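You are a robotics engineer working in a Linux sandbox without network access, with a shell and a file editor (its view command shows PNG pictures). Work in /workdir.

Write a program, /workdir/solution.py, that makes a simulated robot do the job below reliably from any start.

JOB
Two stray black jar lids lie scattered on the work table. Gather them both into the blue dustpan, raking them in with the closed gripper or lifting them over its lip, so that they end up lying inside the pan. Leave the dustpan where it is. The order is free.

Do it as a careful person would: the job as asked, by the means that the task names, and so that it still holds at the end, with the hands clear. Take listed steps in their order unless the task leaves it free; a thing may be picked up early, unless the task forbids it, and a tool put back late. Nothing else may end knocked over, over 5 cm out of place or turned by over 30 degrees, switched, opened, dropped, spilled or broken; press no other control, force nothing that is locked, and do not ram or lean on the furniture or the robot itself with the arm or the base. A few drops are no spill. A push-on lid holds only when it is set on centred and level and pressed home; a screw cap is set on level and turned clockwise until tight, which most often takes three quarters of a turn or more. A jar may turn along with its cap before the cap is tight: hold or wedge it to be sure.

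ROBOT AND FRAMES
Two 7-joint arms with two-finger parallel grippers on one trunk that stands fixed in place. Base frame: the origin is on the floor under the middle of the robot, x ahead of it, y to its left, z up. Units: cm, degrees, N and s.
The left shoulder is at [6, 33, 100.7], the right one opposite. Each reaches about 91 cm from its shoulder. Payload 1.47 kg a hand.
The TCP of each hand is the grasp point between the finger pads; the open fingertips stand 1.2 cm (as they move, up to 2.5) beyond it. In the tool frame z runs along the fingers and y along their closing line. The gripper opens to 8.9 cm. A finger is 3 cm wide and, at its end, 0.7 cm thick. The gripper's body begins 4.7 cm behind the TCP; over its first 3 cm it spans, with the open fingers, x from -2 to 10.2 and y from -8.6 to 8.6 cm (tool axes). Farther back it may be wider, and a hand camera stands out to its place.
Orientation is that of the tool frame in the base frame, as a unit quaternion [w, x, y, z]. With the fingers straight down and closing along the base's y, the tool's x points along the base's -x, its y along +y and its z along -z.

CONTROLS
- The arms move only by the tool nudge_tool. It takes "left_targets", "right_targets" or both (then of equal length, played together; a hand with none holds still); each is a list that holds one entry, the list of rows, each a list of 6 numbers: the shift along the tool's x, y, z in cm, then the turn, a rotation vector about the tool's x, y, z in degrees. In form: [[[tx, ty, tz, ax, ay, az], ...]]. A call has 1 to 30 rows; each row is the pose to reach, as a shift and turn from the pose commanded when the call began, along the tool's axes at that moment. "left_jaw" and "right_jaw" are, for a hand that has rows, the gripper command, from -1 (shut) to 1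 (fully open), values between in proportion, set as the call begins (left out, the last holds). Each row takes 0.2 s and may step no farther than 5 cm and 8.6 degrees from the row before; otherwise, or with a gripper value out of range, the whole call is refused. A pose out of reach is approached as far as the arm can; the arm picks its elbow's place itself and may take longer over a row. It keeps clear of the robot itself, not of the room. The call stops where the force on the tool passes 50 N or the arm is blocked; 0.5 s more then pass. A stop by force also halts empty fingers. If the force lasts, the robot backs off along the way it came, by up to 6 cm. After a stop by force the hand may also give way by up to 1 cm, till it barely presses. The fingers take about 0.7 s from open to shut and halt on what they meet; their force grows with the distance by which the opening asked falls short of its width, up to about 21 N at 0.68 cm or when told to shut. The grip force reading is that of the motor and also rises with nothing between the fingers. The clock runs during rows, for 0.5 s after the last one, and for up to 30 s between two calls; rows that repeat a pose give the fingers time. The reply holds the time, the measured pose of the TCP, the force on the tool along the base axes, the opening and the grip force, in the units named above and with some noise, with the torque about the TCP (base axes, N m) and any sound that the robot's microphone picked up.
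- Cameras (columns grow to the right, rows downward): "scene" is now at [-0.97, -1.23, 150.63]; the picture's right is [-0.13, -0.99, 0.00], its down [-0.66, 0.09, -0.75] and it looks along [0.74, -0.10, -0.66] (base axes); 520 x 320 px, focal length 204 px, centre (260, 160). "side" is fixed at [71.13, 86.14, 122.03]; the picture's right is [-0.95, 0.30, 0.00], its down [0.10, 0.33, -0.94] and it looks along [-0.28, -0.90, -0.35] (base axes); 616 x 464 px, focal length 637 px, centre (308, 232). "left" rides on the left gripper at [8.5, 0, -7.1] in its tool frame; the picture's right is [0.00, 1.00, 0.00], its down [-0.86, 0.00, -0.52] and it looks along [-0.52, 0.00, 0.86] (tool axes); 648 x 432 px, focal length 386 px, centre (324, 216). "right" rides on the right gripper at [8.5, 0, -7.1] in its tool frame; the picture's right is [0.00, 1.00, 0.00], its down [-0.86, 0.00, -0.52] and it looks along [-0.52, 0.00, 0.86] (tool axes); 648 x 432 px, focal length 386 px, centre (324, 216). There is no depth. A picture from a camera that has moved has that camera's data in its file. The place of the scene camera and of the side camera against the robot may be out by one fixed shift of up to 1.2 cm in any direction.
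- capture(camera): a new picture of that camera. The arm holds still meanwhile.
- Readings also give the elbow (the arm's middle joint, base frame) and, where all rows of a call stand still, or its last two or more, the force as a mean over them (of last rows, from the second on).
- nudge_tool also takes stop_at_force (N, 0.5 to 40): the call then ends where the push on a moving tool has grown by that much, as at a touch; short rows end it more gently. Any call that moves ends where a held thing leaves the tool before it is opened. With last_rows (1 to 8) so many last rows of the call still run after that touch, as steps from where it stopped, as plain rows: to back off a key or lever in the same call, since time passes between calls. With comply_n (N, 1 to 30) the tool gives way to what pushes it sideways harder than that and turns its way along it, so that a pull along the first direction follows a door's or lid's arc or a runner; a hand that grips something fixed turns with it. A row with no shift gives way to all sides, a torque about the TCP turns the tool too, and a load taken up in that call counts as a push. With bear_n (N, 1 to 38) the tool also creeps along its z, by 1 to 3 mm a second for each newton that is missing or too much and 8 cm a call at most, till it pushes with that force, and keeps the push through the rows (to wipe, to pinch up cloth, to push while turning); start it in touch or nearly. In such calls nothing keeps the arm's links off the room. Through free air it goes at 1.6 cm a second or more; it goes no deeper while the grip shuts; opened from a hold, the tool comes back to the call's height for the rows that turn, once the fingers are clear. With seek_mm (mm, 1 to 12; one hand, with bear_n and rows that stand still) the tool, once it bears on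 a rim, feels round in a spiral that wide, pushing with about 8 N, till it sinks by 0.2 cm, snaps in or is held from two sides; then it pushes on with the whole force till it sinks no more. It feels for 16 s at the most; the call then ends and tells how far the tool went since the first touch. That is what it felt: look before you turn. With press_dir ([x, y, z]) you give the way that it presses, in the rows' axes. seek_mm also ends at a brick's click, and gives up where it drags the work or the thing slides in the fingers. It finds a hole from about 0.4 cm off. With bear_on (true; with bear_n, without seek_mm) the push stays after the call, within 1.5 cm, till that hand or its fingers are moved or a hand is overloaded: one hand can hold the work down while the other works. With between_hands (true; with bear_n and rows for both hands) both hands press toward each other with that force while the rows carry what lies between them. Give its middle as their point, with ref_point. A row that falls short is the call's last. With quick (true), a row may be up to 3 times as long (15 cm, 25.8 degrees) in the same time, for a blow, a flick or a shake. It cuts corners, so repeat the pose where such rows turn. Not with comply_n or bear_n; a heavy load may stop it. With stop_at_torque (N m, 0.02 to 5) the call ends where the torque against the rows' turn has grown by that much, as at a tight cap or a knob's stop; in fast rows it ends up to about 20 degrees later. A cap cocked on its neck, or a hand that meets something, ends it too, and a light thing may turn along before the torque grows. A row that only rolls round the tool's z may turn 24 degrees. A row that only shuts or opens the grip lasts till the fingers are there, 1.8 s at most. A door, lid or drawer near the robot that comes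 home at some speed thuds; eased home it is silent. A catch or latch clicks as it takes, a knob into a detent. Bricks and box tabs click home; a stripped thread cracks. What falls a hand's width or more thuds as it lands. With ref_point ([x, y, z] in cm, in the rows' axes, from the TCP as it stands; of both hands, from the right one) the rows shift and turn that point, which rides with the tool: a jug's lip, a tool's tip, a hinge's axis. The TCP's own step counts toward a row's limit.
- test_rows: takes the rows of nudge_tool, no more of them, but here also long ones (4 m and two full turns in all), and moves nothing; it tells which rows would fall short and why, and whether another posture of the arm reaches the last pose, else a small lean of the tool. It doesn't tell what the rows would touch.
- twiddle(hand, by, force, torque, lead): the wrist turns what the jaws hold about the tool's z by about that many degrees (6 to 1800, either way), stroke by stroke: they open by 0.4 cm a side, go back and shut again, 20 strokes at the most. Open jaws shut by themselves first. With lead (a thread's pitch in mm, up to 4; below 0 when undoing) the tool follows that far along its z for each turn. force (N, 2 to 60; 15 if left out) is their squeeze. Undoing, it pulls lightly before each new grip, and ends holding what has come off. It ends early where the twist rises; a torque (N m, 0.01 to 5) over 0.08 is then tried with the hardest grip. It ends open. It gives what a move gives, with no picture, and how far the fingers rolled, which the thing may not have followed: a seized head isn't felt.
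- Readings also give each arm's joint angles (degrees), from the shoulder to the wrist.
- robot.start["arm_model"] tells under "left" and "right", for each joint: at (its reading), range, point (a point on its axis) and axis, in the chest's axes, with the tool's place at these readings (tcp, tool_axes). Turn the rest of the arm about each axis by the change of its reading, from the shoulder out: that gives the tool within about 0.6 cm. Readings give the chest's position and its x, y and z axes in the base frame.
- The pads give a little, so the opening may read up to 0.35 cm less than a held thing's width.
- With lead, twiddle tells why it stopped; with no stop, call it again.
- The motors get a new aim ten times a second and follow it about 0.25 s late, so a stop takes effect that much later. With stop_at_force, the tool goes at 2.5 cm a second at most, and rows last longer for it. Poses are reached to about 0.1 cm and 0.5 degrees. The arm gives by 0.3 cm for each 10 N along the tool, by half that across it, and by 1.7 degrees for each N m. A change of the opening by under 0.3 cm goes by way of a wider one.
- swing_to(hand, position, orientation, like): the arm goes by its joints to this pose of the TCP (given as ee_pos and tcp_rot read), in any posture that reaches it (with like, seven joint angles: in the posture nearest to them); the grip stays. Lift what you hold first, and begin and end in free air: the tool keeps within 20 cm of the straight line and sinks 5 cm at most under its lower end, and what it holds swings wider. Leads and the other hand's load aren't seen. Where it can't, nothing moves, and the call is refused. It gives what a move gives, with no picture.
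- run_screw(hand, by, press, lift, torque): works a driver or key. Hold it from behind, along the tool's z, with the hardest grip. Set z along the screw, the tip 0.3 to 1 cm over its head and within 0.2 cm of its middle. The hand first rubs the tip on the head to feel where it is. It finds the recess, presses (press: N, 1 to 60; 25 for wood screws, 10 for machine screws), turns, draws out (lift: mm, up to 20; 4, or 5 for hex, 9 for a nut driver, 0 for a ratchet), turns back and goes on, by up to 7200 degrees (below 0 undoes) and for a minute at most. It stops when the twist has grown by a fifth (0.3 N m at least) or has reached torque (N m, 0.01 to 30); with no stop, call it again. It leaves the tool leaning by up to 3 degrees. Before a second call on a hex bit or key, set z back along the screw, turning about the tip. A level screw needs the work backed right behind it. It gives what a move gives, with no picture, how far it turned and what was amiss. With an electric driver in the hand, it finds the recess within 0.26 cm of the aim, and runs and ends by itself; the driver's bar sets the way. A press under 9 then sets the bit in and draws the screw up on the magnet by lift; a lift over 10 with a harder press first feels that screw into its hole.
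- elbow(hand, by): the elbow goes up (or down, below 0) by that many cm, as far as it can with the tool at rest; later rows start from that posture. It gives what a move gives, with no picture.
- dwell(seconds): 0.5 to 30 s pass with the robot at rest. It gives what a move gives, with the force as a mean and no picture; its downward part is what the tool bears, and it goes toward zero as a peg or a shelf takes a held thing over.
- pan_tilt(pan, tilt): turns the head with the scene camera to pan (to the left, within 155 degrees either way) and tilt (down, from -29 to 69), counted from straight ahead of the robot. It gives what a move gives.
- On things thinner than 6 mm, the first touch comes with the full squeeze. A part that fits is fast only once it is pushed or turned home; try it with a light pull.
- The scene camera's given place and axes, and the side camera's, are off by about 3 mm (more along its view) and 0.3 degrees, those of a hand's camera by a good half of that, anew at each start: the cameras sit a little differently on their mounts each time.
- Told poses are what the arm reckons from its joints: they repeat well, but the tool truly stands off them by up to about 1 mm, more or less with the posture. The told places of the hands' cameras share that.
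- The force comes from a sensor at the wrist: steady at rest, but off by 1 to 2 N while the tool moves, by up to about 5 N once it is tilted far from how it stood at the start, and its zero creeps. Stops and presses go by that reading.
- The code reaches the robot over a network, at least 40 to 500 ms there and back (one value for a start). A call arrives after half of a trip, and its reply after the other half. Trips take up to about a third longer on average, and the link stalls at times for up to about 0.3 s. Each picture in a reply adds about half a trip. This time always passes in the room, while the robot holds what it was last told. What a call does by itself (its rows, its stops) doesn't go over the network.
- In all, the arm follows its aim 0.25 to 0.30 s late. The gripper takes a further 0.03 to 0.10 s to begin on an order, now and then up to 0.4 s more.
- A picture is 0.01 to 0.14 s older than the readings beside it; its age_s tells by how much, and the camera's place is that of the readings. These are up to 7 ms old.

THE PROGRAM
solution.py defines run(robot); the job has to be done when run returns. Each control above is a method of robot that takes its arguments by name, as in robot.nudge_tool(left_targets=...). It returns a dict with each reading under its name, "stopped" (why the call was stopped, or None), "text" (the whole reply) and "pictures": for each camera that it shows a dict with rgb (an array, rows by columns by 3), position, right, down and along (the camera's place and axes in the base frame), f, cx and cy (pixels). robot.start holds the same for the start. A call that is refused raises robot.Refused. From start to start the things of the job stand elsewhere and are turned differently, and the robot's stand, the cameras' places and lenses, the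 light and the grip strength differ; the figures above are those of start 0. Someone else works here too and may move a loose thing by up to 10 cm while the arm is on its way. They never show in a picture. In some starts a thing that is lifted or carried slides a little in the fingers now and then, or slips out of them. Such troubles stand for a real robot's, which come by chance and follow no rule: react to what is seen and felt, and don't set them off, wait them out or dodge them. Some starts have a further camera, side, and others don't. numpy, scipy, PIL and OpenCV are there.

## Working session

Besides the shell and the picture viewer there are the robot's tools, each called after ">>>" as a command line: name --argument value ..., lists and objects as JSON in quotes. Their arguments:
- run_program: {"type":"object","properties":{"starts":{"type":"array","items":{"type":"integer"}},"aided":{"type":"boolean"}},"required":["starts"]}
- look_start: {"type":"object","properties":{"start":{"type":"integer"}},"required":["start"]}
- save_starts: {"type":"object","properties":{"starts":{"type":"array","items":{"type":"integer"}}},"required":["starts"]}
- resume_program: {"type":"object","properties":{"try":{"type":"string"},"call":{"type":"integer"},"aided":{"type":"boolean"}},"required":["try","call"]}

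Start 0 reads:
clock: 0.0
left_ee_pos: [40.18, 22.96, 107.9]
left_tcp_rot: [0.001, 0.0, 1.0, 0.0]
left_ft_force: [0.0, 0.0, 0.0]
left_wrist_torque: [0.0, 0.0, 0.0]
left_width: 8.88
left_grip_force: 0.0
left_joint angles: [83.5, -40.9, -46.2, 120.0, -28.3, 90.8, -135.2]
left_elbow: [7.91, 49.81, 125.2]
right_ee_pos: [37.33, -11.71, 113.56]
right_tcp_rot: [0.001, 0.0, 1.0, 0.001]
right_ft_force: [0.0, 0.0, 0.0]
right_wrist_torque: [0.0, 0.0, 0.0]
right_width: 8.88
right_grip_force: 0.1
right_joint angles: [55.0, -18.7, -16.4, 107.3, -5.2, 90.6, -140.7]
right_elbow: [4.6, -37.71, 130.1]
chest position: [0.0, 0.0, 100.69]
chest axes: [[1.0, -0.0002, 0.0], [0.0002, 1.0, 0.0], [0.0, 0.0, 1.0]]
head pan, tilt: [-7.6, 41.4]
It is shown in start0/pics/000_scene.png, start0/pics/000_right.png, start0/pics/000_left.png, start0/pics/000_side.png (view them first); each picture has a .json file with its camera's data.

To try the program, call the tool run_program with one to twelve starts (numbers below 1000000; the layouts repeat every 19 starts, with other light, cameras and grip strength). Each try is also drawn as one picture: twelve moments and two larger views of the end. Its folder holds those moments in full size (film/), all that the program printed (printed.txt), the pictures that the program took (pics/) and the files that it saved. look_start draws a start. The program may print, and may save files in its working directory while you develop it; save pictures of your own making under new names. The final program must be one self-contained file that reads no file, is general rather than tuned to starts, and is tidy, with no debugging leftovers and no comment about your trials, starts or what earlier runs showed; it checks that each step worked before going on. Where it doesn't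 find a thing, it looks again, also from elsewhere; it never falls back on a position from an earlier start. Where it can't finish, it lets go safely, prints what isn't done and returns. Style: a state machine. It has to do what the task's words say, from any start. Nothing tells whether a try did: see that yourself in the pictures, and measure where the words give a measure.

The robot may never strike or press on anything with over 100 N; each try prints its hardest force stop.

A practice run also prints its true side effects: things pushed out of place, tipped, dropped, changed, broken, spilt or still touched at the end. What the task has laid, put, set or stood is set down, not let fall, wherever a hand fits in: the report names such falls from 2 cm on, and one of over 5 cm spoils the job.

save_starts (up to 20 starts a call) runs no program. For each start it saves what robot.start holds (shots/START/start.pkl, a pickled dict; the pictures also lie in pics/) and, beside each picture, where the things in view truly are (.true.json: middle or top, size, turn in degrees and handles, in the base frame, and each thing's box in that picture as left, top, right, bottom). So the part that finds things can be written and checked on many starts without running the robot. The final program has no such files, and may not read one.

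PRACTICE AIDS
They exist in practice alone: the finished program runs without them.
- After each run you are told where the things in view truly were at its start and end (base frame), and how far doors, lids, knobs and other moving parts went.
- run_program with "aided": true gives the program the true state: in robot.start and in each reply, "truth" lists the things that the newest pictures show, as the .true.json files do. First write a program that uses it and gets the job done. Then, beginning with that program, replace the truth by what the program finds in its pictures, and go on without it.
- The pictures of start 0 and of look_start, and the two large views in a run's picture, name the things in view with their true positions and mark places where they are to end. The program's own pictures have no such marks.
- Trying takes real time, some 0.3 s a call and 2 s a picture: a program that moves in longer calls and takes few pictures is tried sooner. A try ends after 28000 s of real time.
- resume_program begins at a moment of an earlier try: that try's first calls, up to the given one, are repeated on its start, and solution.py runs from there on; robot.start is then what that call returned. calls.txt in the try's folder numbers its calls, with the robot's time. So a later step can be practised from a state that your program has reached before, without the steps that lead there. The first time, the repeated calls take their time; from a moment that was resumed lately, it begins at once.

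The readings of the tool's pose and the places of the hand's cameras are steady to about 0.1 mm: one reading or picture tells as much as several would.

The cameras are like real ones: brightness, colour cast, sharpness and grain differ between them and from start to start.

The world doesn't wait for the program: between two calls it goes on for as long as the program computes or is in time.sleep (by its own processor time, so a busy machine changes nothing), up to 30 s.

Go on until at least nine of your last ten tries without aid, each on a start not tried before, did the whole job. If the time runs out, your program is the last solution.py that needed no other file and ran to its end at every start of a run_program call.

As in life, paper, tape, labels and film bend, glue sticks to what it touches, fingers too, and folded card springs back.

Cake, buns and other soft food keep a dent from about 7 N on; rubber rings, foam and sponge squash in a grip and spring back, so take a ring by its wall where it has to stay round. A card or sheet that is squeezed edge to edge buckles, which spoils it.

```bash
cd /workdir; ls -laR . | head -50; for f in start0/pics/*.json; do echo $f; cat $f; echo; done; nproc; python3 -V
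```

```text
.:
total 16
drwxr-xr-x  4 agent agent 4096 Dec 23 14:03 .
drwxr-xr-x 22 root  root  4096 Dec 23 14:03 ..
drwxr-xr-x  2 agent agent 4096 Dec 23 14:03 pics
drwxr-xr-x  3 agent agent 4096 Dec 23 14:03 start0

./pics:
total 8
drwxr-xr-x 2 agent agent 4096 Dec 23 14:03 .
drwxr-xr-x 4 agent agent 4096 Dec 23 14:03 ..

./start0:
total 12
drwxr-xr-x 3 agent agent 4096 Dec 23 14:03 .
drwxr-xr-x 4 agent agent 4096 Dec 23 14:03 ..
drwxr-xr-x 2 agent agent 4096 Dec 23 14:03 pics

./start0/pics:
total 1556
drwxr-xr-x 2 agent agent   4096 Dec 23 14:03 .
drwxr-xr-x 3 agent agent   4096 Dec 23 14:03 ..
-rw-r--r-- 1 agent agent    193 Jan  1  1970 000_left.json
-rw-r--r-- 1 agent agent 431126 Jan  1  1970 000_left.png
-rw-r--r-- 1 agent agent    190 Jan  1  1970 000_right.json
-rw-r--r-- 1 agent agent 375979 Jan  1  1970 000_right.png
-rw-r--r-- 1 agent agent    197 Jan  1  1970 000_scene.json
-rw-r--r-- 1 agent agent 245404 Jan  1  1970 000_scene.png
-rw-r--r-- 1 agent agent    196 Jan  1  1970 000_side.json
-rw-r--r-- 1 agent agent 510403 Jan  1  1970 000_side.png
start0/pics/000_left.json
{"position": [31.67, 22.95, 114.89], "right": [-0.0005, 1.0, 0.0005], "down": [0.8551, 0.0002, 0.5185], "along": [0.5185, 0.0006, -0.8551], "f": 386.1, "cx": 324.0, "cy": 216.0, "age_s": 0.028}
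start0/pics/000_right.json
{"position": [28.9, -11.71, 120.53], "right": [-0.0, 1.0, 0.0017], "down": [0.8553, -0.001, 0.5181], "along": [0.5181, 0.0015, -0.8553], "f": 386.1, "cx": 324.0, "cy": 216.0, "age_s": 0.026}
start0/pics/000_scene.json
{"position": [-0.97, -1.23, 150.63], "right": [-0.1319, -0.9913, 0.0], "down": [-0.6555, 0.0872, -0.7501], "along": [0.7436, -0.0989, -0.6613], "f": 204.0, "cx": 260.0, "cy": 160.0, "age_s": 0.048}
start0/pics/000_side.json
{"position": [71.13, 86.14, 122.03], "right": [-0.9542, 0.2992, 0.0], "down": [0.1034, 0.3298, -0.9384], "along": [-0.2808, -0.8954, -0.3456], "f": 637.4, "cx": 308.0, "cy": 232.0, "age_s": 0.126}
2
Python 3.13.15
```

View /workdir/start0/pics/000_scene.png

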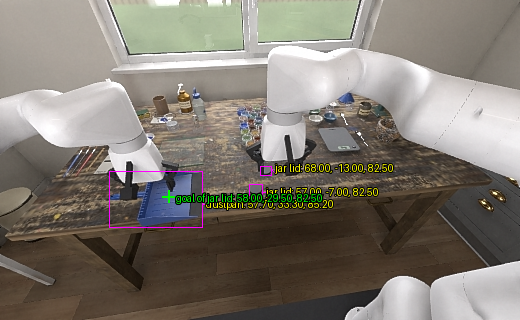

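View /workdir/start0/pics/000_right.png

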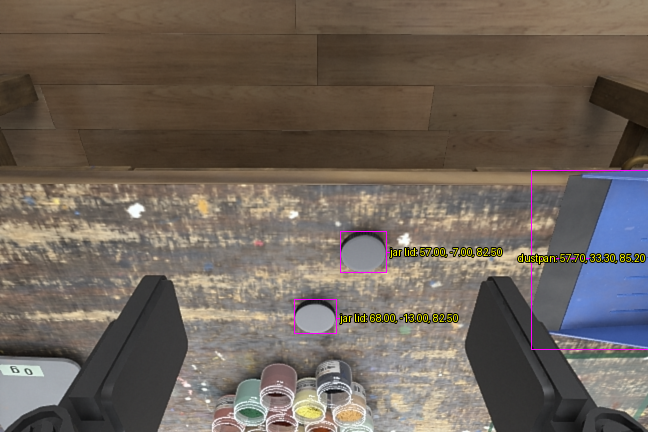

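View /workdir/start0/pics/000_left.png

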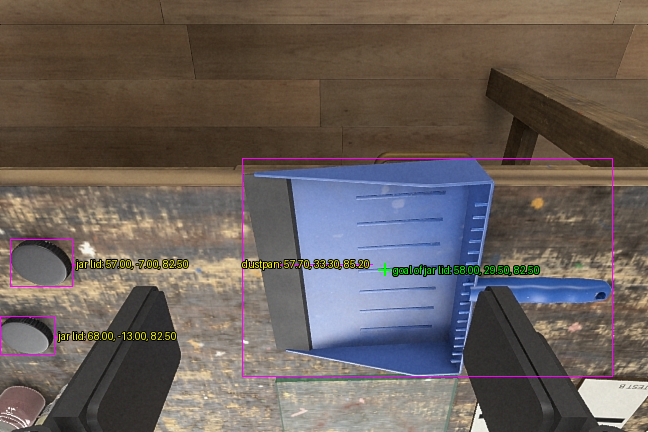

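View /workdir/start0/pics/000_side.png

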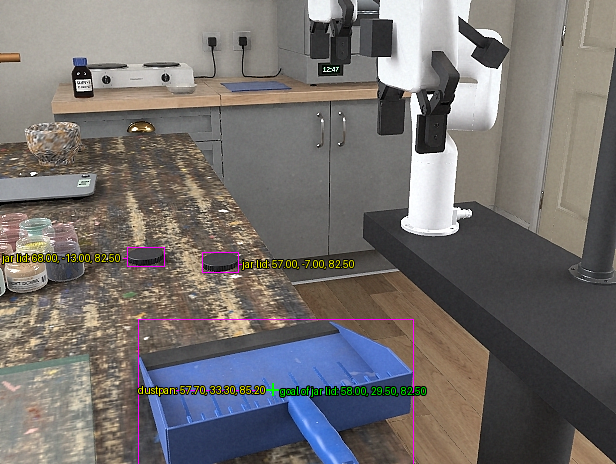

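>>> save_starts --starts '[0,1,2,3,4,5,6,7,8,9,10,11,12,13,14,15,16,17,18,19]'

```text
shots/0: start.pkl, pics/000_scene.true.json, pics/000_right.true.json, pics/000_left.true.json, pics/000_side.true.json
shots/1: start.pkl, pics/000_scene.true.json, pics/000_right.true.json, pics/000_left.true.json, pics/000_side.true.json
shots/2: start.pkl, pics/000_scene.true.json, pics/000_right.true.json, pics/000_left.true.json, pics/000_side.true.json
shots/3: start.pkl, pics/000_scene.true.json, pics/000_right.true.json, pics/000_left.true.json, pics/000_side.true.json
shots/4: start.pkl, pics/000_scene.true.json, pics/000_right.true.json, pics/000_left.true.json, pics/000_side.true.json
shots/5: start.pkl, pics/000_scene.true.json, pics/000_right.true.json, pics/000_left.true.json, pics/000_side.true.json
shots/6: start.pkl, pics/000_scene.true.json, pics/000_right.true.json, pics/000_left.true.json, pics/000_side.true.json
shots/7: start.pkl, pics/000_scene.true.json, pics/000_right.true.json, pics/000_left.true.json, pics/000_side.true.json
shots/8: start.pkl, pics/000_scene.true.json, pics/000_right.true.json, pics/000_left.true.json, pics/000_side.true.json
shots/9: start.pkl, pics/000_scene.true.json, pics/000_right.true.json, pics/000_left.true.json, pics/000_side.true.json
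shots/10: start.pkl, pics/000_scene.true.json, pics/000_right.true.json, pics/000_left.true.json, pics/000_side.true.json
shots/11: start.pkl, pics/000_scene.true.json, pics/000_right.true.json, pics/000_left.true.json, pics/000_side.true.json
shots/12: start.pkl, pics/000_scene.true.json, pics/000_right.true.json, pics/000_left.true.json, pics/000_side.true.json
shots/13: start.pkl, pics/000_scene.true.json, pics/000_right.true.json, pics/000_left.true.json, pics/000_side.true.json
shots/14: start.pkl, pics/000_scene.true.json, pics/000_right.true.json, pics/000_left.true.json, pics/000_side.true.json
shots/15: start.pkl, pics/000_scene.true.json, pics/000_right.true.json, pics/000_left.true.json, pics/000_side.true.json
shots/16: start.pkl, pics/000_scene.true.json, pics/000_right.true.json, pics/000_left.true.json, pics/000_side.true.json
shots/17: start.pkl, pics/000_scene.true.json, pics/000_right.true.json, pics/000_left.true.json, pics/000_side.true.json
shots/18: start.pkl, pics/000_scene.true.json, pics/000_right.true.json, pics/000_left.true.json, pics/000_side.true.json
shots/19: start.pkl, pics/000_scene.true.json, pics/000_right.true.json, pics/000_left.true.json, pics/000_side.true.json
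```

```bash
cd /workdir; ls shots/0 shots/0/pics; cat shots/0/pics/*.true.json; python3 -c "
import pickle
d=pickle.load(open('shots/0/start.pkl','rb'))
for k,v in d.items():
    if k=='pictures':
        for c,p in v.items(): print(c,{a:(b if a!='rgb' else (b.shape,b.dtype)) for a,b in p.items()})
    else: print(k,repr(v))
"
```

```text
shots/0:
pics
start.pkl

shots/0/pics:
000_left.json
000_left.png
000_left.true.json
000_right.json
000_right.png
000_right.true.json
000_scene.json
000_scene.png
000_scene.true.json
000_side.json
000_side.png
000_side.true.json
{"time_s": 0.0, "things": [{"name": "jar lid", "centre": [57.0, -7.0, 82.5], "size": [5.6, 5.6, 1.0], "yaw": -90.0, "tilt": 0, "foot_top_z": [82.0, 83.0], "box": [10, 239, 72, 286]}, {"name": "dustpan", "top": [58.0, 29.5, 82.5], "size": [14.3, 20.2], "yaw": -86.0}, {"name": "jar lid", "centre": [68.0, -13.0, 82.5], "size": [5.6, 5.6, 1.0], "yaw": -90.0, "tilt": 0, "foot_top_z": [82.0, 83.0], "box": [0, 316, 54, 354]}, {"name": "dustpan", "centre": [57.7, 33.3, 85.2], "size": [34.3, 24.5, 6.4], "yaw": -86.0, "tilt": 0, "foot_top_z": [82.0, 88.4], "handles": [[56.8, 45.1, 86.9]], "box": [242, 158, 612, 376]}]}{"time_s": 0.0, "things": [{"name": "jar lid", "centre": [57.0, -7.0, 82.5], "size": [5.6, 5.6, 1.0], "yaw": -90.0, "tilt": 0, "foot_top_z": [82.0, 83.0], "box": [340, 231, 386, 272]}, {"name": "dustpan", "top": [58.0, 29.5, 82.5], "size": [14.3, 20.2], "yaw": -86.0}, {"name": "jar lid", "centre": [68.0, -13.0, 82.5], "size": [5.6, 5.6, 1.0], "yaw": -90.0, "tilt": 0, "foot_top_z": [82.0, 83.0], "box": [294, 299, 336, 333]}, {"name": "dustpan", "centre": [57.7, 33.3, 85.2], "size": [34.3, 24.5, 6.4], "yaw": -86.0, "tilt": 0, "foot_top_z": [82.0, 88.4], "handles": [[56.8, 45.1, 86.9]], "box": [531, 170, 648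, 349]}]}{"time_s": 0.0, "things": [{"name": "jar lid", "centre": [57.0, -7.0, 82.5], "size": [5.6, 5.6, 1.0], "yaw": -90.0, "tilt": 0, "foot_top_z": [82.0, 83.0], "box": [249, 184, 262, 195]}, {"name": "dustpan", "top": [58.0, 29.5, 82.5], "size": [14.3, 20.2], "yaw": -86.0}, {"name": "jar lid", "centre": [68.0, -13.0, 82.5], "size": [5.6, 5.6, 1.0], "yaw": -90.0, "tilt": 0, "foot_top_z": [82.0, 83.0], "box": [260, 166, 271, 175]}, {"name": "dustpan", "centre": [57.7, 33.3, 85.2], "size": [34.3, 24.5, 6.4], "yaw": -86.0, "tilt": 0, "foot_top_z": [82.0, 88.4], "handles": [[56.8, 45.1, 86.9]], "box": [109, 171, 202, 227]}]}{"time_s": 0.0, "things": [{"name": "jar lid", "centre": [57.0, -7.0, 82.5], "size": [5.6, 5.6, 1.0], "yaw": -90.0, "tilt": 0, "foot_top_z": [82.0, 83.0], "box": [202, 252, 238, 272]}, {"name": "dustpan", "top": [58.0, 29.5, 82.5], "size": [14.3, 20.2], "yaw": -86.0}, {"name": "jar lid", "centre": [68.0, -13.0, 82.5], "size": [5.6, 5.6, 1.0], "yaw": -90.0, "tilt": 0, "foot_top_z": [82.0, 83.0], "box": [127, 247, 164, 266]}, {"name": "dustpan", "centre": [57.7, 33.3, 85.2], "size": [34.3, 24.5, 6.4], "yaw": -86.0, "tilt": 0, "foot_top_z": [82.0, 88.4], "handles": [[56.8, 45.1, 86.9]], "box": [138, 319, 413, 464]}]}stopped None
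text 'clock: 0.0\nleft_ee_pos: [40.18, 22.96, 107.9]\nleft_tcp_rot: [0.001, 0.0, 1.0, 0.0]\nleft_ft_force: [0.0, 0.0, 0.0]\nleft_wrist_torque: [0.0, 0.0, 0.0]\nleft_width: 8.88\nleft_grip_force: 0.0\nleft_joint angles: [83.5, -40.9, -46.2, 120.0, -28.3, 90.8, -135.2]\nleft_elbow: [7.91, 49.81, 125.2]\nright_ee_pos: [37.33, -11.71, 113.56]\nright_tcp_rot: [0.001, 0.0, 1.0, 0.001]\nright_ft_force: [0.0, 0.0, 0.0]\nright_wrist_torque: [0.0, 0.0, 0.0]\nright_width: 8.88\nright_grip_force: 0.1\nright_joint angles: [55.0, -18.7, -16.4, 107.3, -5.2, 90.6, -140.7]\nright_elbow: [4.6, -37.71, 130.1]\nchest position: [0.0, 0.0, 100.69]\nchest axes: [[1.0, -0.0002, 0.0], [0.0002, 1.0, 0.0], [0.0, 0.0, 1.0]]\nhead pan, tilt: [-7.6, 41.4]'
clock 0.0
left_ee_pos [40.18, 22.96, 107.9]
left_tcp_rot [0.001, 0.0, 1.0, 0.0]
left_ft_force [0.0, 0.0, 0.0]
left_wrist_torque [0.0, 0.0, 0.0]
left_width 8.88
left_grip_force 0.0
left_joint angles [83.5, -40.9, -46.2, 120.0, -28.3, 90.8, -135.2]
left_elbow [7.91, 49.81, 125.2]
right_ee_pos [37.33, -11.71, 113.56]
right_tcp_rot [0.001, 0.0, 1.0, 0.001]
right_ft_force [0.0, 0.0, 0.0]
right_wrist_torque [0.0, 0.0, 0.0]
right_width 8.88
right_grip_force 0.1
right_joint angles [55.0, -18.7, -16.4, 107.3, -5.2, 90.6, -140.7]
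right_elbow [4.6, -37.71, 130.1]
chest position [0.0, 0.0, 100.69]
chest axes [[1.0, -0.0002, 0.0], [0.0002, 1.0, 0.0], [0.0, 0.0, 1.0]]
head pan, tilt [-7.6, 41.4]
scene {'position': array([ -0.97,  -1.23, 150.63]), 'right': array([-0.1319, -0.9913,  0.    ]), 'down': array([-0.6555,  0.0872, -0.7501]), 'along': array([ 0.7436, -0.0989, -0.6613]), 'f': 204.0, 'cx': 260.0, 'cy': 160.0, 'age_s': 0.048, 'rgb': ((320, 520, 3), dtype('uint8'))}
right {'position': array([ 28.9 , -11.71, 120.53]), 'right': array([-0.    ,  1.    ,  0.0017]), 'down': array([ 0.8553, -0.001 ,  0.5181]), 'along': array([ 0.5181,  0.0015, -0.8553]), 'f': 386.1, 'cx': 324.0, 'cy': 216.0, 'age_s': 0.026, 'rgb': ((432, 648, 3), dtype('uint8'))}
left {'position': array([ 31.67,  22.95, 114.89]), 'right': array([-5.e-04,  1.e+00,  5.e-04]), 'down': array([8.551e-01, 2.000e-04, 5.185e-01]), 'along': array([ 5.185e-01,  6.000e-04, -8.551e-01]), 'f': 386.1, 'cx': 324.0, 'cy': 216.0, 'age_s': 0.028, 'rgb': ((432, 648, 3), dtype('uint8'))}
side {'position': array([ 71.13,  86.14, 122.03]), 'right': array([-0.9542,  0.2992,  0.    ]), 'down': array([ 0.1034,  0.3298, -0.9384]), 'along': array([-0.2808, -0.8954, -0.3456]), 'f': 637.4, 'cx': 308.0, 'cy': 232.0, 'age_s': 0.126, 'rgb': ((464, 616, 3), dtype('uint8'))}
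arm_model {'left': {'at': [83.51, -40.89, -46.24, 119.95, -28.29, 90.81, -135.24], 'range': [[-175.0, 175.0], [-116.0, 118.0], [-175.0, 175.0], [-3.0, 181.0], [-175.0, 175.0], [-95.0, 178.0], [-175.0, 175.0]], 'point': [[6.0, 33.0, 0.0], [6.0, 33.0, 0.0], [3.83, 52.06, 22.15], [7.91, 49.76, 24.53], [34.73, 28.32, 31.86], [34.73, 28.32, 31.86], [40.14, 22.97, 22.17]], 'axis': [[0.0, 0.0, -1.0], [0.9936, 0.113, 0.0], [0.074, -0.6505, -0.7559], [0.6255, 0.6206, -0.4728], [-0.7099, 0.7041, -0.0149], [0.7042, 0.71, 0.0013], [-0.0014, -0.0004, 1.0]], 'slides': [False, False, False, False, False, False, False], 'tcp': [40.16, 22.98, 7.19], 'tool_axes': [[-1.0, 0.0, -0.0014], [0.0, 1.0, 0.0004], [0.0014, 0.0004, -1.0]]}, 'right': {'at': [55.01, -18.72, -16.44, 107.27, -5.18, 90.63, -140.66], 'range': [[-175.0, 175.0], [-116.0, 118.0], [-175.0, 175.0], [-3.0, 181.0], [-175.0, 175.0], [-95.0, 178.0], [-175.0, 175.0]], 'point': [[6.0, -33.0, 0.0], [6.0, -33.0, 0.0], [0.61, -40.7, 27.75], [4.56, -37.65, 29.37], [31.42, -16.55, 37.52], [31.42, -16.55, 37.52], [37.31, -11.72, 27.83]], 'axis': [[0.0, 0.0, 1.0], [-0.8192, 0.5735, 0.0], [-0.1841, -0.263, 0.9471], [-0.632, 0.7696, 0.0909], [0.7735, 0.6337, 0.0127], [-0.6337, 0.7736, 0.0006], [0.0009, 0.0015, -1.0]], 'slides': [False, False, False, False, False, False, False], 'tcp': [37.32, -11.7, 12.85], 'tool_axes': [[-1.0, 0.0002, -0.0009], [0.0002, 1.0, 0.0015], [0.0009, 0.0015, -1.0]]}}
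```

```bash
cd /workdir; cat > tools.py <<'E'
import pickle, json, glob, numpy as np
def load(s):
    d=pickle.load(open(f'/workdir/shots/{s}/start.pkl','rb'))
    th={}
    for f in glob.glob(f'/workdir/shots/{s}/pics/*.true.json'):
        for t in json.load(open(f))['things']:
            th[(t['name'],str(t.get('centre',t.get('top'))))]=t
    return d,list(th.values())
E
python3 -c "
from tools import *
for s in range(20):
    d,th=load(s)
    print(s,d['left_ee_pos'],d['right_ee_pos'],d['left_tcp_rot'],d['chest position'],d['head pan, tilt'],[(c,p['f'],p['rgb'].shape[:2]) for c,p in d['pictures'].items()])
    for t in sorted(th,key=lambda t:t['name']): print('    ',{k:v for k,v in t.items() if k!='box'})
"
python3 -c "
from tools import *
import cv2
for cam in ['scene','left','right','side']:
  for part in range(2):
    ims=[]
    for s in range(part*10,part*10+10):
        d,_=load(s)
        im=cv2.resize(d['pictures'][cam]['rgb'],(520,340)) if cam in d['pictures'] else np.zeros((340,520,3),np.uint8)
        im=im.copy();cv2.putText(im,str(s),(5,25),0,1,(255,255,0),2)
        ims.append(im)
    ims+= [np.zeros_like(ims[0])]*2
    m=np.vstack([np.hstack(ims[i*3:i*3+3]) for i in range(4)])
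    cv2.imwrite(f'pics/m_{cam}{part}.png',m[...,::-1])
"
```

```text
0 [40.18, 22.96, 107.9] [37.33, -11.71, 113.56] [0.001, 0.0, 1.0, 0.0] [0.0, 0.0, 100.69] [-7.6, 41.4] [('scene', 204.0, (320, 520)), ('right', 386.1, (432, 648)), ('left', 386.1, (432, 648)), ('side', 637.4, (464, 616))]
     {'name': 'dustpan', 'top': [58.0, 29.5, 82.5], 'size': [14.3, 20.2], 'yaw': -86.0}
     {'name': 'dustpan', 'centre': [57.7, 33.3, 85.2], 'size': [34.3, 24.5, 6.4], 'yaw': -86.0, 'tilt': 0, 'foot_top_z': [82.0, 88.4], 'handles': [[56.8, 45.1, 86.9]]}
     {'name': 'jar lid', 'centre': [57.0, -7.0, 82.5], 'size': [5.6, 5.6, 1.0], 'yaw': -90.0, 'tilt': 0, 'foot_top_z': [82.0, 83.0]}
     {'name': 'jar lid', 'centre': [68.0, -13.0, 82.5], 'size': [5.6, 5.6, 1.0], 'yaw': -90.0, 'tilt': 0, 'foot_top_z': [82.0, 83.0]}
1 [35.57, 16.38, 112.76] [43.53, -23.12, 106.86] [0.0, 0.0, 1.0, 0.0] [-0.01, -0.0, 100.7] [-0.1, 36.7] [('scene', 234.7, (320, 520)), ('right', 386.1, (432, 648)), ('left', 386.1, (432, 648)), ('side', 614.6, (464, 616))]
     {'name': 'dustpan', 'top': [69.1, 24.9, 82.5], 'size': [14.3, 20.2], 'yaw': -82.0}
     {'name': 'jar lid', 'centre': [67.0, -12.0, 82.5], 'size': [5.6, 5.6, 1.0], 'yaw': -90.0, 'tilt': 0, 'foot_top_z': [82.0, 83.0]}
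     {'name': 'jar lid', 'centre': [78.0, -18.0, 82.5], 'size': [5.6, 5.6, 1.0], 'yaw': -90.0, 'tilt': 0, 'foot_top_z': [82.0, 83.0]}
2 [37.09, 12.5, 112.76] [33.97, -19.46, 113.93] [0.0, 0.0, 1.0, 0.0] [-0.0, 0.01, 100.69] [-1.3, 49.4] [('scene', 220.3, (320, 520)), ('right', 386.1, (432, 648)), ('left', 386.1, (432, 648)), ('side', 637.4, (464, 616))]
     {'name': 'dustpan', 'top': [62.7, 19.5, 82.5], 'size': [14.3, 20.2], 'yaw': 88.0}
     {'name': 'dustpan', 'centre': [62.6, 15.7, 85.2], 'size': [34.3, 24.5, 6.4], 'yaw': 88.0, 'tilt': 0, 'foot_top_z': [82.0, 88.4], 'handles': [[62.1, 3.9, 86.9]]}
     {'name': 'jar lid', 'centre': [62.0, -17.0, 82.5], 'size': [5.6, 5.6, 1.0], 'yaw': -90.0, 'tilt': 0, 'foot_top_z': [82.0, 83.0]}
     {'name': 'jar lid', 'centre': [73.0, -23.0, 82.5], 'size': [5.6, 5.6, 1.0], 'yaw': -90.0, 'tilt': 0, 'foot_top_z': [82.0, 83.0]}
3 [36.43, 14.32, 107.98] [42.81, -17.52, 107.42] [0.0, 0.0, 1.0, 0.0] [0.01, -0.01, 100.72] [-5.8, 54.1] [('scene', 192.3, (320, 520)), ('right', 386.1, (432, 648)), ('left', 386.1, (432, 648)), ('side', 637.4, (464, 616))]
     {'name': 'dustpan', 'top': [65.7, 30.3, 82.5], 'size': [14.3, 20.2], 'yaw': 90.0}
     {'name': 'dustpan', 'centre': [65.6, 26.5, 85.2], 'size': [34.3, 24.5, 6.4], 'yaw': 90.0, 'tilt': 0, 'foot_top_z': [82.0, 88.4], 'handles': [[65.5, 14.7, 86.9]]}
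     {'name': 'jar lid', 'centre': [62.0, -12.0, 82.5], 'size': [5.6, 5.6, 1.0], 'yaw': -90.0, 'tilt': 0, 'foot_top_z': [82.0, 83.0]}
     {'name': 'jar lid', 'centre': [73.0, -18.0, 82.5], 'size': [5.6, 5.6, 1.0], 'yaw': -90.0, 'tilt': 0, 'foot_top_z': [82.0, 83.0]}
4 [35.75, 15.96, 108.66] [41.55, -20.44, 107.99] [0.0, 0.0, 1.0, 0.0] [0.01, -0.0, 100.7] [15.5, 45.3] [('scene', 263.5, (320, 520)), ('right', 386.1, (432, 648)), ('left', 386.1, (432, 648)), ('side', 599.0, (464, 616))]
     {'name': 'dustpan', 'top': [70.3, 21.3, 82.5], 'size': [14.3, 20.2], 'yaw': 91.0}
     {'name': 'dustpan', 'centre': [70.4, 17.5, 85.2], 'size': [34.3, 24.5, 6.4], 'yaw': 91.0, 'tilt': 0, 'foot_top_z': [82.0, 88.4], 'handles': [[70.5, 5.6, 86.9]]}
     {'name': 'jar lid', 'centre': [67.0, -12.0, 82.5], 'size': [5.6, 5.6, 1.0], 'yaw': -90.0, 'tilt': 0, 'foot_top_z': [82.0, 83.0]}
     {'name': 'jar lid', 'centre': [78.0, -18.0, 82.5], 'size': [5.6, 5.6, 1.0], 'yaw': -90.0, 'tilt': 0, 'foot_top_z': [82.0, 83.0]}
5 [36.46, 14.4, 116.55] [35.03, -17.52, 114.23] [-0.001, -0.001, 1.0, 0.0] [0.01, -0.01, 100.69] [18.0, 34.3] [('scene', 246.4, (320, 520)), ('right', 386.1, (432, 648)), ('left', 386.1, (432, 648)), ('side', 526.4, (464, 616))]
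     {'name': 'dustpan', 'top': [67.0, 20.0, 82.5], 'size': [14.3, 20.2], 'yaw': -90.0}
     {'name': 'jar lid', 'centre': [62.0, -12.0, 82.5], 'size': [5.6, 5.6, 1.0], 'yaw': -90.0, 'tilt': 0, 'foot_top_z': [82.0, 83.0]}
     {'name': 'jar lid', 'centre': [73.0, -18.0, 82.5], 'size': [5.6, 5.6, 1.0], 'yaw': -90.0, 'tilt': 0, 'foot_top_z': [82.0, 83.0]}
6 [43.33, 16.3, 107.45] [35.01, -17.52, 115.24] [0.0, 0.0, 1.0, 0.0] [-0.02, -0.0, 100.71] [14.8, 40.5] [('scene', 211.7, (320, 520)), ('right', 386.1, (432, 648)), ('left', 386.1, (432, 648)), ('side', 612.4, (464, 616))]
     {'name': 'dustpan', 'top': [58.4, 25.1, 82.5], 'size': [14.3, 20.2], 'yaw': 87.0}
     {'name': 'dustpan', 'centre': [58.2, 21.3, 85.2], 'size': [34.3, 24.5, 6.4], 'yaw': 87.0, 'tilt': 0, 'foot_top_z': [82.0, 88.4], 'handles': [[57.6, 9.5, 86.9]]}
     {'name': 'jar lid', 'centre': [57.0, -12.0, 82.5], 'size': [5.6, 5.6, 1.0], 'yaw': -90.0, 'tilt': 0, 'foot_top_z': [82.0, 83.0]}
     {'name': 'jar lid', 'centre': [68.0, -18.0, 82.5], 'size': [5.6, 5.6, 1.0], 'yaw': -90.0, 'tilt': 0, 'foot_top_z': [82.0, 83.0]}
7 [37.59, 11.01, 106.7] [35.51, -16.5, 114.09] [0.0, 0.0, 1.0, 0.0] [0.0, -0.01, 100.69] [20.4, 39.2] [('scene', 237.3, (320, 520)), ('right', 386.1, (432, 648)), ('left', 386.1, (432, 648)), ('side', 637.4, (464, 616))]
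     {'name': 'dustpan', 'top': [65.8, 21.3, 82.5], 'size': [14.3, 20.2], 'yaw': -84.0}
     {'name': 'dustpan', 'centre': [65.4, 25.1, 85.2], 'size': [34.3, 24.5, 6.4], 'yaw': -84.0, 'tilt': 0, 'foot_top_z': [82.0, 88.4], 'handles': [[64.3, 36.9, 86.9]]}
     {'name': 'jar lid', 'centre': [62.0, -12.0, 82.5], 'size': [5.6, 5.6, 1.0], 'yaw': -90.0, 'tilt': 0, 'foot_top_z': [82.0, 83.0]}
     {'name': 'jar lid', 'centre': [73.0, -18.0, 82.5], 'size': [5.6, 5.6, 1.0], 'yaw': -90.0, 'tilt': 0, 'foot_top_z': [82.0, 83.0]}
8 [36.57, 14.01, 111.28] [36.23, -14.94, 114.36] [0.0, 0.0, 1.0, 0.0] [0.01, 0.01, 100.71] [-13.2, 55.9] [('scene', 194.7, (320, 520)), ('right', 386.1, (432, 648)), ('left', 386.1, (432, 648)), ('side', 625.0, (464, 616))]
     {'name': 'dustpan', 'top': [67.0, 20.0, 82.5], 'size': [14.3, 20.2], 'yaw': -90.0}
     {'name': 'dustpan', 'centre': [67.0, 23.8, 85.2], 'size': [34.3, 24.5, 6.4], 'yaw': -90.0, 'tilt': 0, 'foot_top_z': [82.0, 88.4], 'handles': [[67.0, 35.6, 86.9]]}
     {'name': 'jar lid', 'centre': [62.0, -12.0, 82.5], 'size': [5.6, 5.6, 1.0], 'yaw': -90.0, 'tilt': 0, 'foot_top_z': [82.0, 83.0]}
     {'name': 'jar lid', 'centre': [73.0, -18.0, 82.5], 'size': [5.6, 5.6, 1.0], 'yaw': -90.0, 'tilt': 0, 'foot_top_z': [82.0, 83.0]}
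9 [37.65, 10.75, 115.51] [41.77, -19.97, 108.69] [0.0, 0.0, 1.0, 0.0] [0.01, 0.02, 100.71] [1.8, 45.6] [('scene', 232.3, (320, 520)), ('right', 386.1, (432, 648)), ('left', 386.1, (432, 648)), ('side', 637.4, (464, 616))]
     {'name': 'dustpan', 'top': [70.1, 16.4, 82.5], 'size': [14.3, 20.2], 'yaw': 81.0}
     {'name': 'jar lid', 'centre': [67.0, -12.0, 82.5], 'size': [5.6, 5.6, 1.0], 'yaw': -90.0, 'tilt': 0, 'foot_top_z': [82.0, 83.0]}
     {'name': 'jar lid', 'centre': [78.0, -18.0, 82.5], 'size': [5.6, 5.6, 1.0], 'yaw': -90.0, 'tilt': 0, 'foot_top_z': [82.0, 83.0]}
10 [35.42, 16.83, 111.87] [39.56, -23.85, 111.19] [0.001, 0.002, 1.0, 0.0] [0.0, 0.01, 100.72] [-5.9, 47.9] [('scene', 193.5, (320, 520)), ('right', 386.1, (432, 648)), ('left', 386.1, (432, 648)), ('side', 561.1, (464, 616))]
     {'name': 'dustpan', 'top': [62.0, 20.0, 82.5], 'size': [14.3, 20.2], 'yaw': -90.0}
     {'name': 'dustpan', 'centre': [62.0, 23.8, 85.2], 'size': [34.3, 24.5, 6.4], 'yaw': -90.0, 'tilt': 0, 'foot_top_z': [82.0, 88.4], 'handles': [[62.0, 35.6, 86.9]]}
     {'name': 'jar lid', 'centre': [57.0, -12.0, 82.5], 'size': [5.6, 5.6, 1.0], 'yaw': -90.0, 'tilt': 0, 'foot_top_z': [82.0, 83.0]}
     {'name': 'jar lid', 'centre': [68.0, -18.0, 82.5], 'size': [5.6, 5.6, 1.0], 'yaw': -90.0, 'tilt': 0, 'foot_top_z': [82.0, 83.0]}
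11 [36.5, 14.3, 110.45] [41.63, -20.19, 107.84] [0.0, -0.002, 1.0, 0.0] [0.0, -0.02, 100.71] [-9.7, 35.5] [('scene', 218.5, (320, 520)), ('right', 386.1, (432, 648)), ('left', 386.1, (432, 648)), ('side', 603.8, (464, 616))]
     {'name': 'dustpan', 'top': [68.4, 17.8, 82.5], 'size': [14.3, 20.2], 'yaw': -101.0}
     {'name': 'dustpan', 'centre': [69.1, 21.5, 85.2], 'size': [34.3, 24.5, 6.4], 'yaw': -101.0, 'tilt': 0, 'foot_top_z': [82.0, 88.4], 'handles': [[71.2, 33.1, 86.9]]}
     {'name': 'jar lid', 'centre': [67.0, -12.0, 82.5], 'size': [5.6, 5.6, 1.0], 'yaw': -90.0, 'tilt': 0, 'foot_top_z': [82.0, 83.0]}
     {'name': 'jar lid', 'centre': [78.0, -18.0, 82.5], 'size': [5.6, 5.6, 1.0], 'yaw': -90.0, 'tilt': 0, 'foot_top_z': [82.0, 83.0]}
12 [37.68, 10.75, 114.08] [36.22, -14.93, 113.37] [0.0, 0.0, 1.0, 0.0] [-0.01, 0.0, 100.72] [-2.6, 49.4] [('scene', 217.2, (320, 520)), ('right', 386.1, (432, 648)), ('left', 386.1, (432, 648)), ('side', 637.4, (464, 616))]
     {'name': 'dustpan', 'top': [67.0, 20.0, 82.5], 'size': [14.3, 20.2], 'yaw': -90.0}
     {'name': 'dustpan', 'centre': [67.0, 23.8, 85.2], 'size': [34.3, 24.5, 6.4], 'yaw': -90.0, 'tilt': 0, 'foot_top_z': [82.0, 88.4], 'handles': [[67.0, 35.6, 86.9]]}
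     {'name': 'jar lid', 'centre': [62.0, -12.0, 82.5], 'size': [5.6, 5.6, 1.0], 'yaw': -90.0, 'tilt': 0, 'foot_top_z': [82.0, 83.0]}
     {'name': 'jar lid', 'centre': [73.0, -18.0, 82.5], 'size': [5.6, 5.6, 1.0], 'yaw': -90.0, 'tilt': 0, 'foot_top_z': [82.0, 83.0]}
13 [34.52, 18.47, 113.6] [36.6, -13.86, 113.92] [-0.001, 0.0, 1.0, 0.0] [0.01, 0.01, 100.7] [-10.3, 36.8] [('scene', 217.0, (320, 520)), ('right', 386.1, (432, 648)), ('left', 386.1, (432, 648)), ('side', 624.6, (464, 616))]
     {'name': 'dustpan', 'top': [69.8, 23.1, 82.5], 'size': [14.3, 20.2], 'yaw': -81.0}
     {'name': 'jar lid', 'centre': [67.0, -7.0, 82.5], 'size': [5.6, 5.6, 1.0], 'yaw': -90.0, 'tilt': 0, 'foot_top_z': [82.0, 83.0]}
     {'name': 'jar lid', 'centre': [78.0, -13.0, 82.5], 'size': [5.6, 5.6, 1.0], 'yaw': -90.0, 'tilt': 0, 'foot_top_z': [82.0, 83.0]}
14 [37.52, 11.24, 108.94] [38.35, -25.85, 110.85] [0.0, 0.0, 1.0, 0.0] [-0.02, 0.0, 100.69] [18.1, 39.6] [('scene', 192.6, (320, 520)), ('right', 386.1, (432, 648)), ('left', 386.1, (432, 648)), ('side', 637.4, (464, 616))]
     {'name': 'dustpan', 'top': [72.0, 15.0, 82.5], 'size': [14.3, 20.2], 'yaw': -90.0}
     {'name': 'dustpan', 'centre': [72.0, 18.8, 85.2], 'size': [34.3, 24.5, 6.4], 'yaw': -90.0, 'tilt': 0, 'foot_top_z': [82.0, 88.4], 'handles': [[72.0, 30.6, 86.9]]}
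     {'name': 'jar lid', 'centre': [67.0, -17.0, 82.5], 'size': [5.6, 5.6, 1.0], 'yaw': -90.0, 'tilt': 0, 'foot_top_z': [82.0, 83.0]}
     {'name': 'jar lid', 'centre': [78.0, -23.0, 82.5], 'size': [5.6, 5.6, 1.0], 'yaw': -90.0, 'tilt': 0, 'foot_top_z': [82.0, 83.0]}
15 [34.16, 19.26, 110.99] [36.33, -14.88, 115.65] [0.0, -0.001, 1.0, 0.0] [0.01, 0.01, 100.7] [17.1, 35.4] [('scene', 246.9, (320, 520)), ('right', 386.1, (432, 648)), ('left', 386.1, (432, 648)), ('side', 637.4, (464, 616))]
     {'name': 'dustpan', 'top': [67.0, 25.0, 82.5], 'size': [14.3, 20.2], 'yaw': -90.0}
     {'name': 'dustpan', 'centre': [67.0, 28.8, 85.2], 'size': [34.3, 24.5, 6.4], 'yaw': -90.0, 'tilt': 0, 'foot_top_z': [82.0, 88.4], 'handles': [[67.0, 40.6, 86.9]]}
     {'name': 'jar lid', 'centre': [62.0, -7.0, 82.5], 'size': [5.6, 5.6, 1.0], 'yaw': -90.0, 'tilt': 0, 'foot_top_z': [82.0, 83.0]}
     {'name': 'jar lid', 'centre': [73.0, -13.0, 82.5], 'size': [5.6, 5.6, 1.0], 'yaw': -90.0, 'tilt': 0, 'foot_top_z': [82.0, 83.0]}
16 [35.47, 16.44, 109.6] [43.8, -14.81, 106.04] [0.0, 0.001, 1.0, -0.001] [0.01, 0.01, 100.7] [-2.2, 51.7] [('scene', 208.1, (320, 520)), ('right', 386.1, (432, 648)), ('left', 386.1, (432, 648)), ('side', 637.4, (464, 616))]
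     {'name': 'dustpan', 'top': [67.0, 25.0, 82.5], 'size': [14.3, 20.2], 'yaw': -90.0}
     {'name': 'dustpan', 'centre': [67.0, 28.8, 85.2], 'size': [34.3, 24.5, 6.4], 'yaw': -90.0, 'tilt': 0, 'foot_top_z': [82.0, 88.4], 'handles': [[67.0, 40.6, 86.9]]}
     {'name': 'jar lid', 'centre': [62.0, -7.0, 82.5], 'size': [5.6, 5.6, 1.0], 'yaw': -90.0, 'tilt': 0, 'foot_top_z': [82.0, 83.0]}
     {'name': 'jar lid', 'centre': [73.0, -13.0, 82.5], 'size': [5.6, 5.6, 1.0], 'yaw': -90.0, 'tilt': 0, 'foot_top_z': [82.0, 83.0]}
17 [36.97, 13.0, 109.07] [43.81, -14.95, 106.38] [0.0, 0.0, 1.0, 0.0] [0.0, -0.01, 100.7] [3.0, 53.0] [('scene', 252.0, (320, 520)), ('right', 386.1, (432, 648)), ('left', 386.1, (432, 648)), ('side', 637.4, (464, 616))]
     {'name': 'dustpan', 'top': [67.0, 25.0, 82.5], 'size': [14.3, 20.2], 'yaw': -90.0}
     {'name': 'dustpan', 'centre': [67.0, 28.8, 85.2], 'size': [34.3, 24.5, 6.4], 'yaw': -90.0, 'tilt': 0, 'foot_top_z': [82.0, 88.4], 'handles': [[67.0, 40.6, 86.9]]}
     {'name': 'jar lid', 'centre': [62.0, -7.0, 82.5], 'size': [5.6, 5.6, 1.0], 'yaw': -90.0, 'tilt': 0, 'foot_top_z': [82.0, 83.0]}
     {'name': 'jar lid', 'centre': [73.0, -13.0, 82.5], 'size': [5.6, 5.6, 1.0], 'yaw': -90.0, 'tilt': 0, 'foot_top_z': [82.0, 83.0]}
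18 [36.63, 13.83, 108.72] [33.75, -19.84, 115.88] [0.0, -0.002, 1.0, -0.001] [0.03, 0.01, 100.7] [-15.9, 46.6] [('scene', 204.8, (320, 520)), ('right', 386.1, (432, 648)), ('left', 386.1, (432, 648)), ('side', 597.3, (464, 616))]
     {'name': 'dustpan', 'top': [67.0, 20.0, 82.5], 'size': [14.3, 20.2], 'yaw': -90.0}
     {'name': 'dustpan', 'centre': [67.0, 23.8, 85.2], 'size': [34.3, 24.5, 6.4], 'yaw': -90.0, 'tilt': 0, 'foot_top_z': [82.0, 88.4], 'handles': [[67.0, 35.7, 86.9]]}
     {'name': 'jar lid', 'centre': [62.0, -12.0, 82.5], 'size': [5.6, 5.6, 1.0], 'yaw': -90.0, 'tilt': 0, 'foot_top_z': [82.0, 83.0]}
     {'name': 'jar lid', 'centre': [73.0, -18.0, 82.5], 'size': [5.6, 5.6, 1.0], 'yaw': -90.0, 'tilt': 0, 'foot_top_z': [82.0, 83.0]}
19 [40.89, 21.83, 107.86] [35.65, -16.13, 110.6] [0.002, 0.001, 1.0, 0.001] [0.01, 0.0, 100.69] [-7.0, 38.6] [('scene', 195.0, (320, 520)), ('right', 386.1, (432, 648)), ('left', 386.1, (432, 648)), ('side', 607.3, (464, 616))]
     {'name': 'dustpan', 'top': [58.0, 29.5, 82.5], 'size': [14.3, 20.2], 'yaw': -86.0}
     {'name': 'dustpan', 'centre': [57.7, 33.3, 85.2], 'size': [34.3, 24.5, 6.4], 'yaw': -86.0, 'tilt': 0, 'foot_top_z': [82.0, 88.4], 'handles': [[56.8, 45.1, 86.9]]}
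     {'name': 'jar lid', 'centre': [57.0, -7.0, 82.5], 'size': [5.6, 5.6, 1.0], 'yaw': -90.0, 'tilt': 0, 'foot_top_z': [82.0, 83.0]}
     {'name': 'jar lid', 'centre': [68.0, -13.0, 82.5], 'size': [5.6, 5.6, 1.0], 'yaw': -90.0, 'tilt': 0, 'foot_top_z': [82.0, 83.0]}
```

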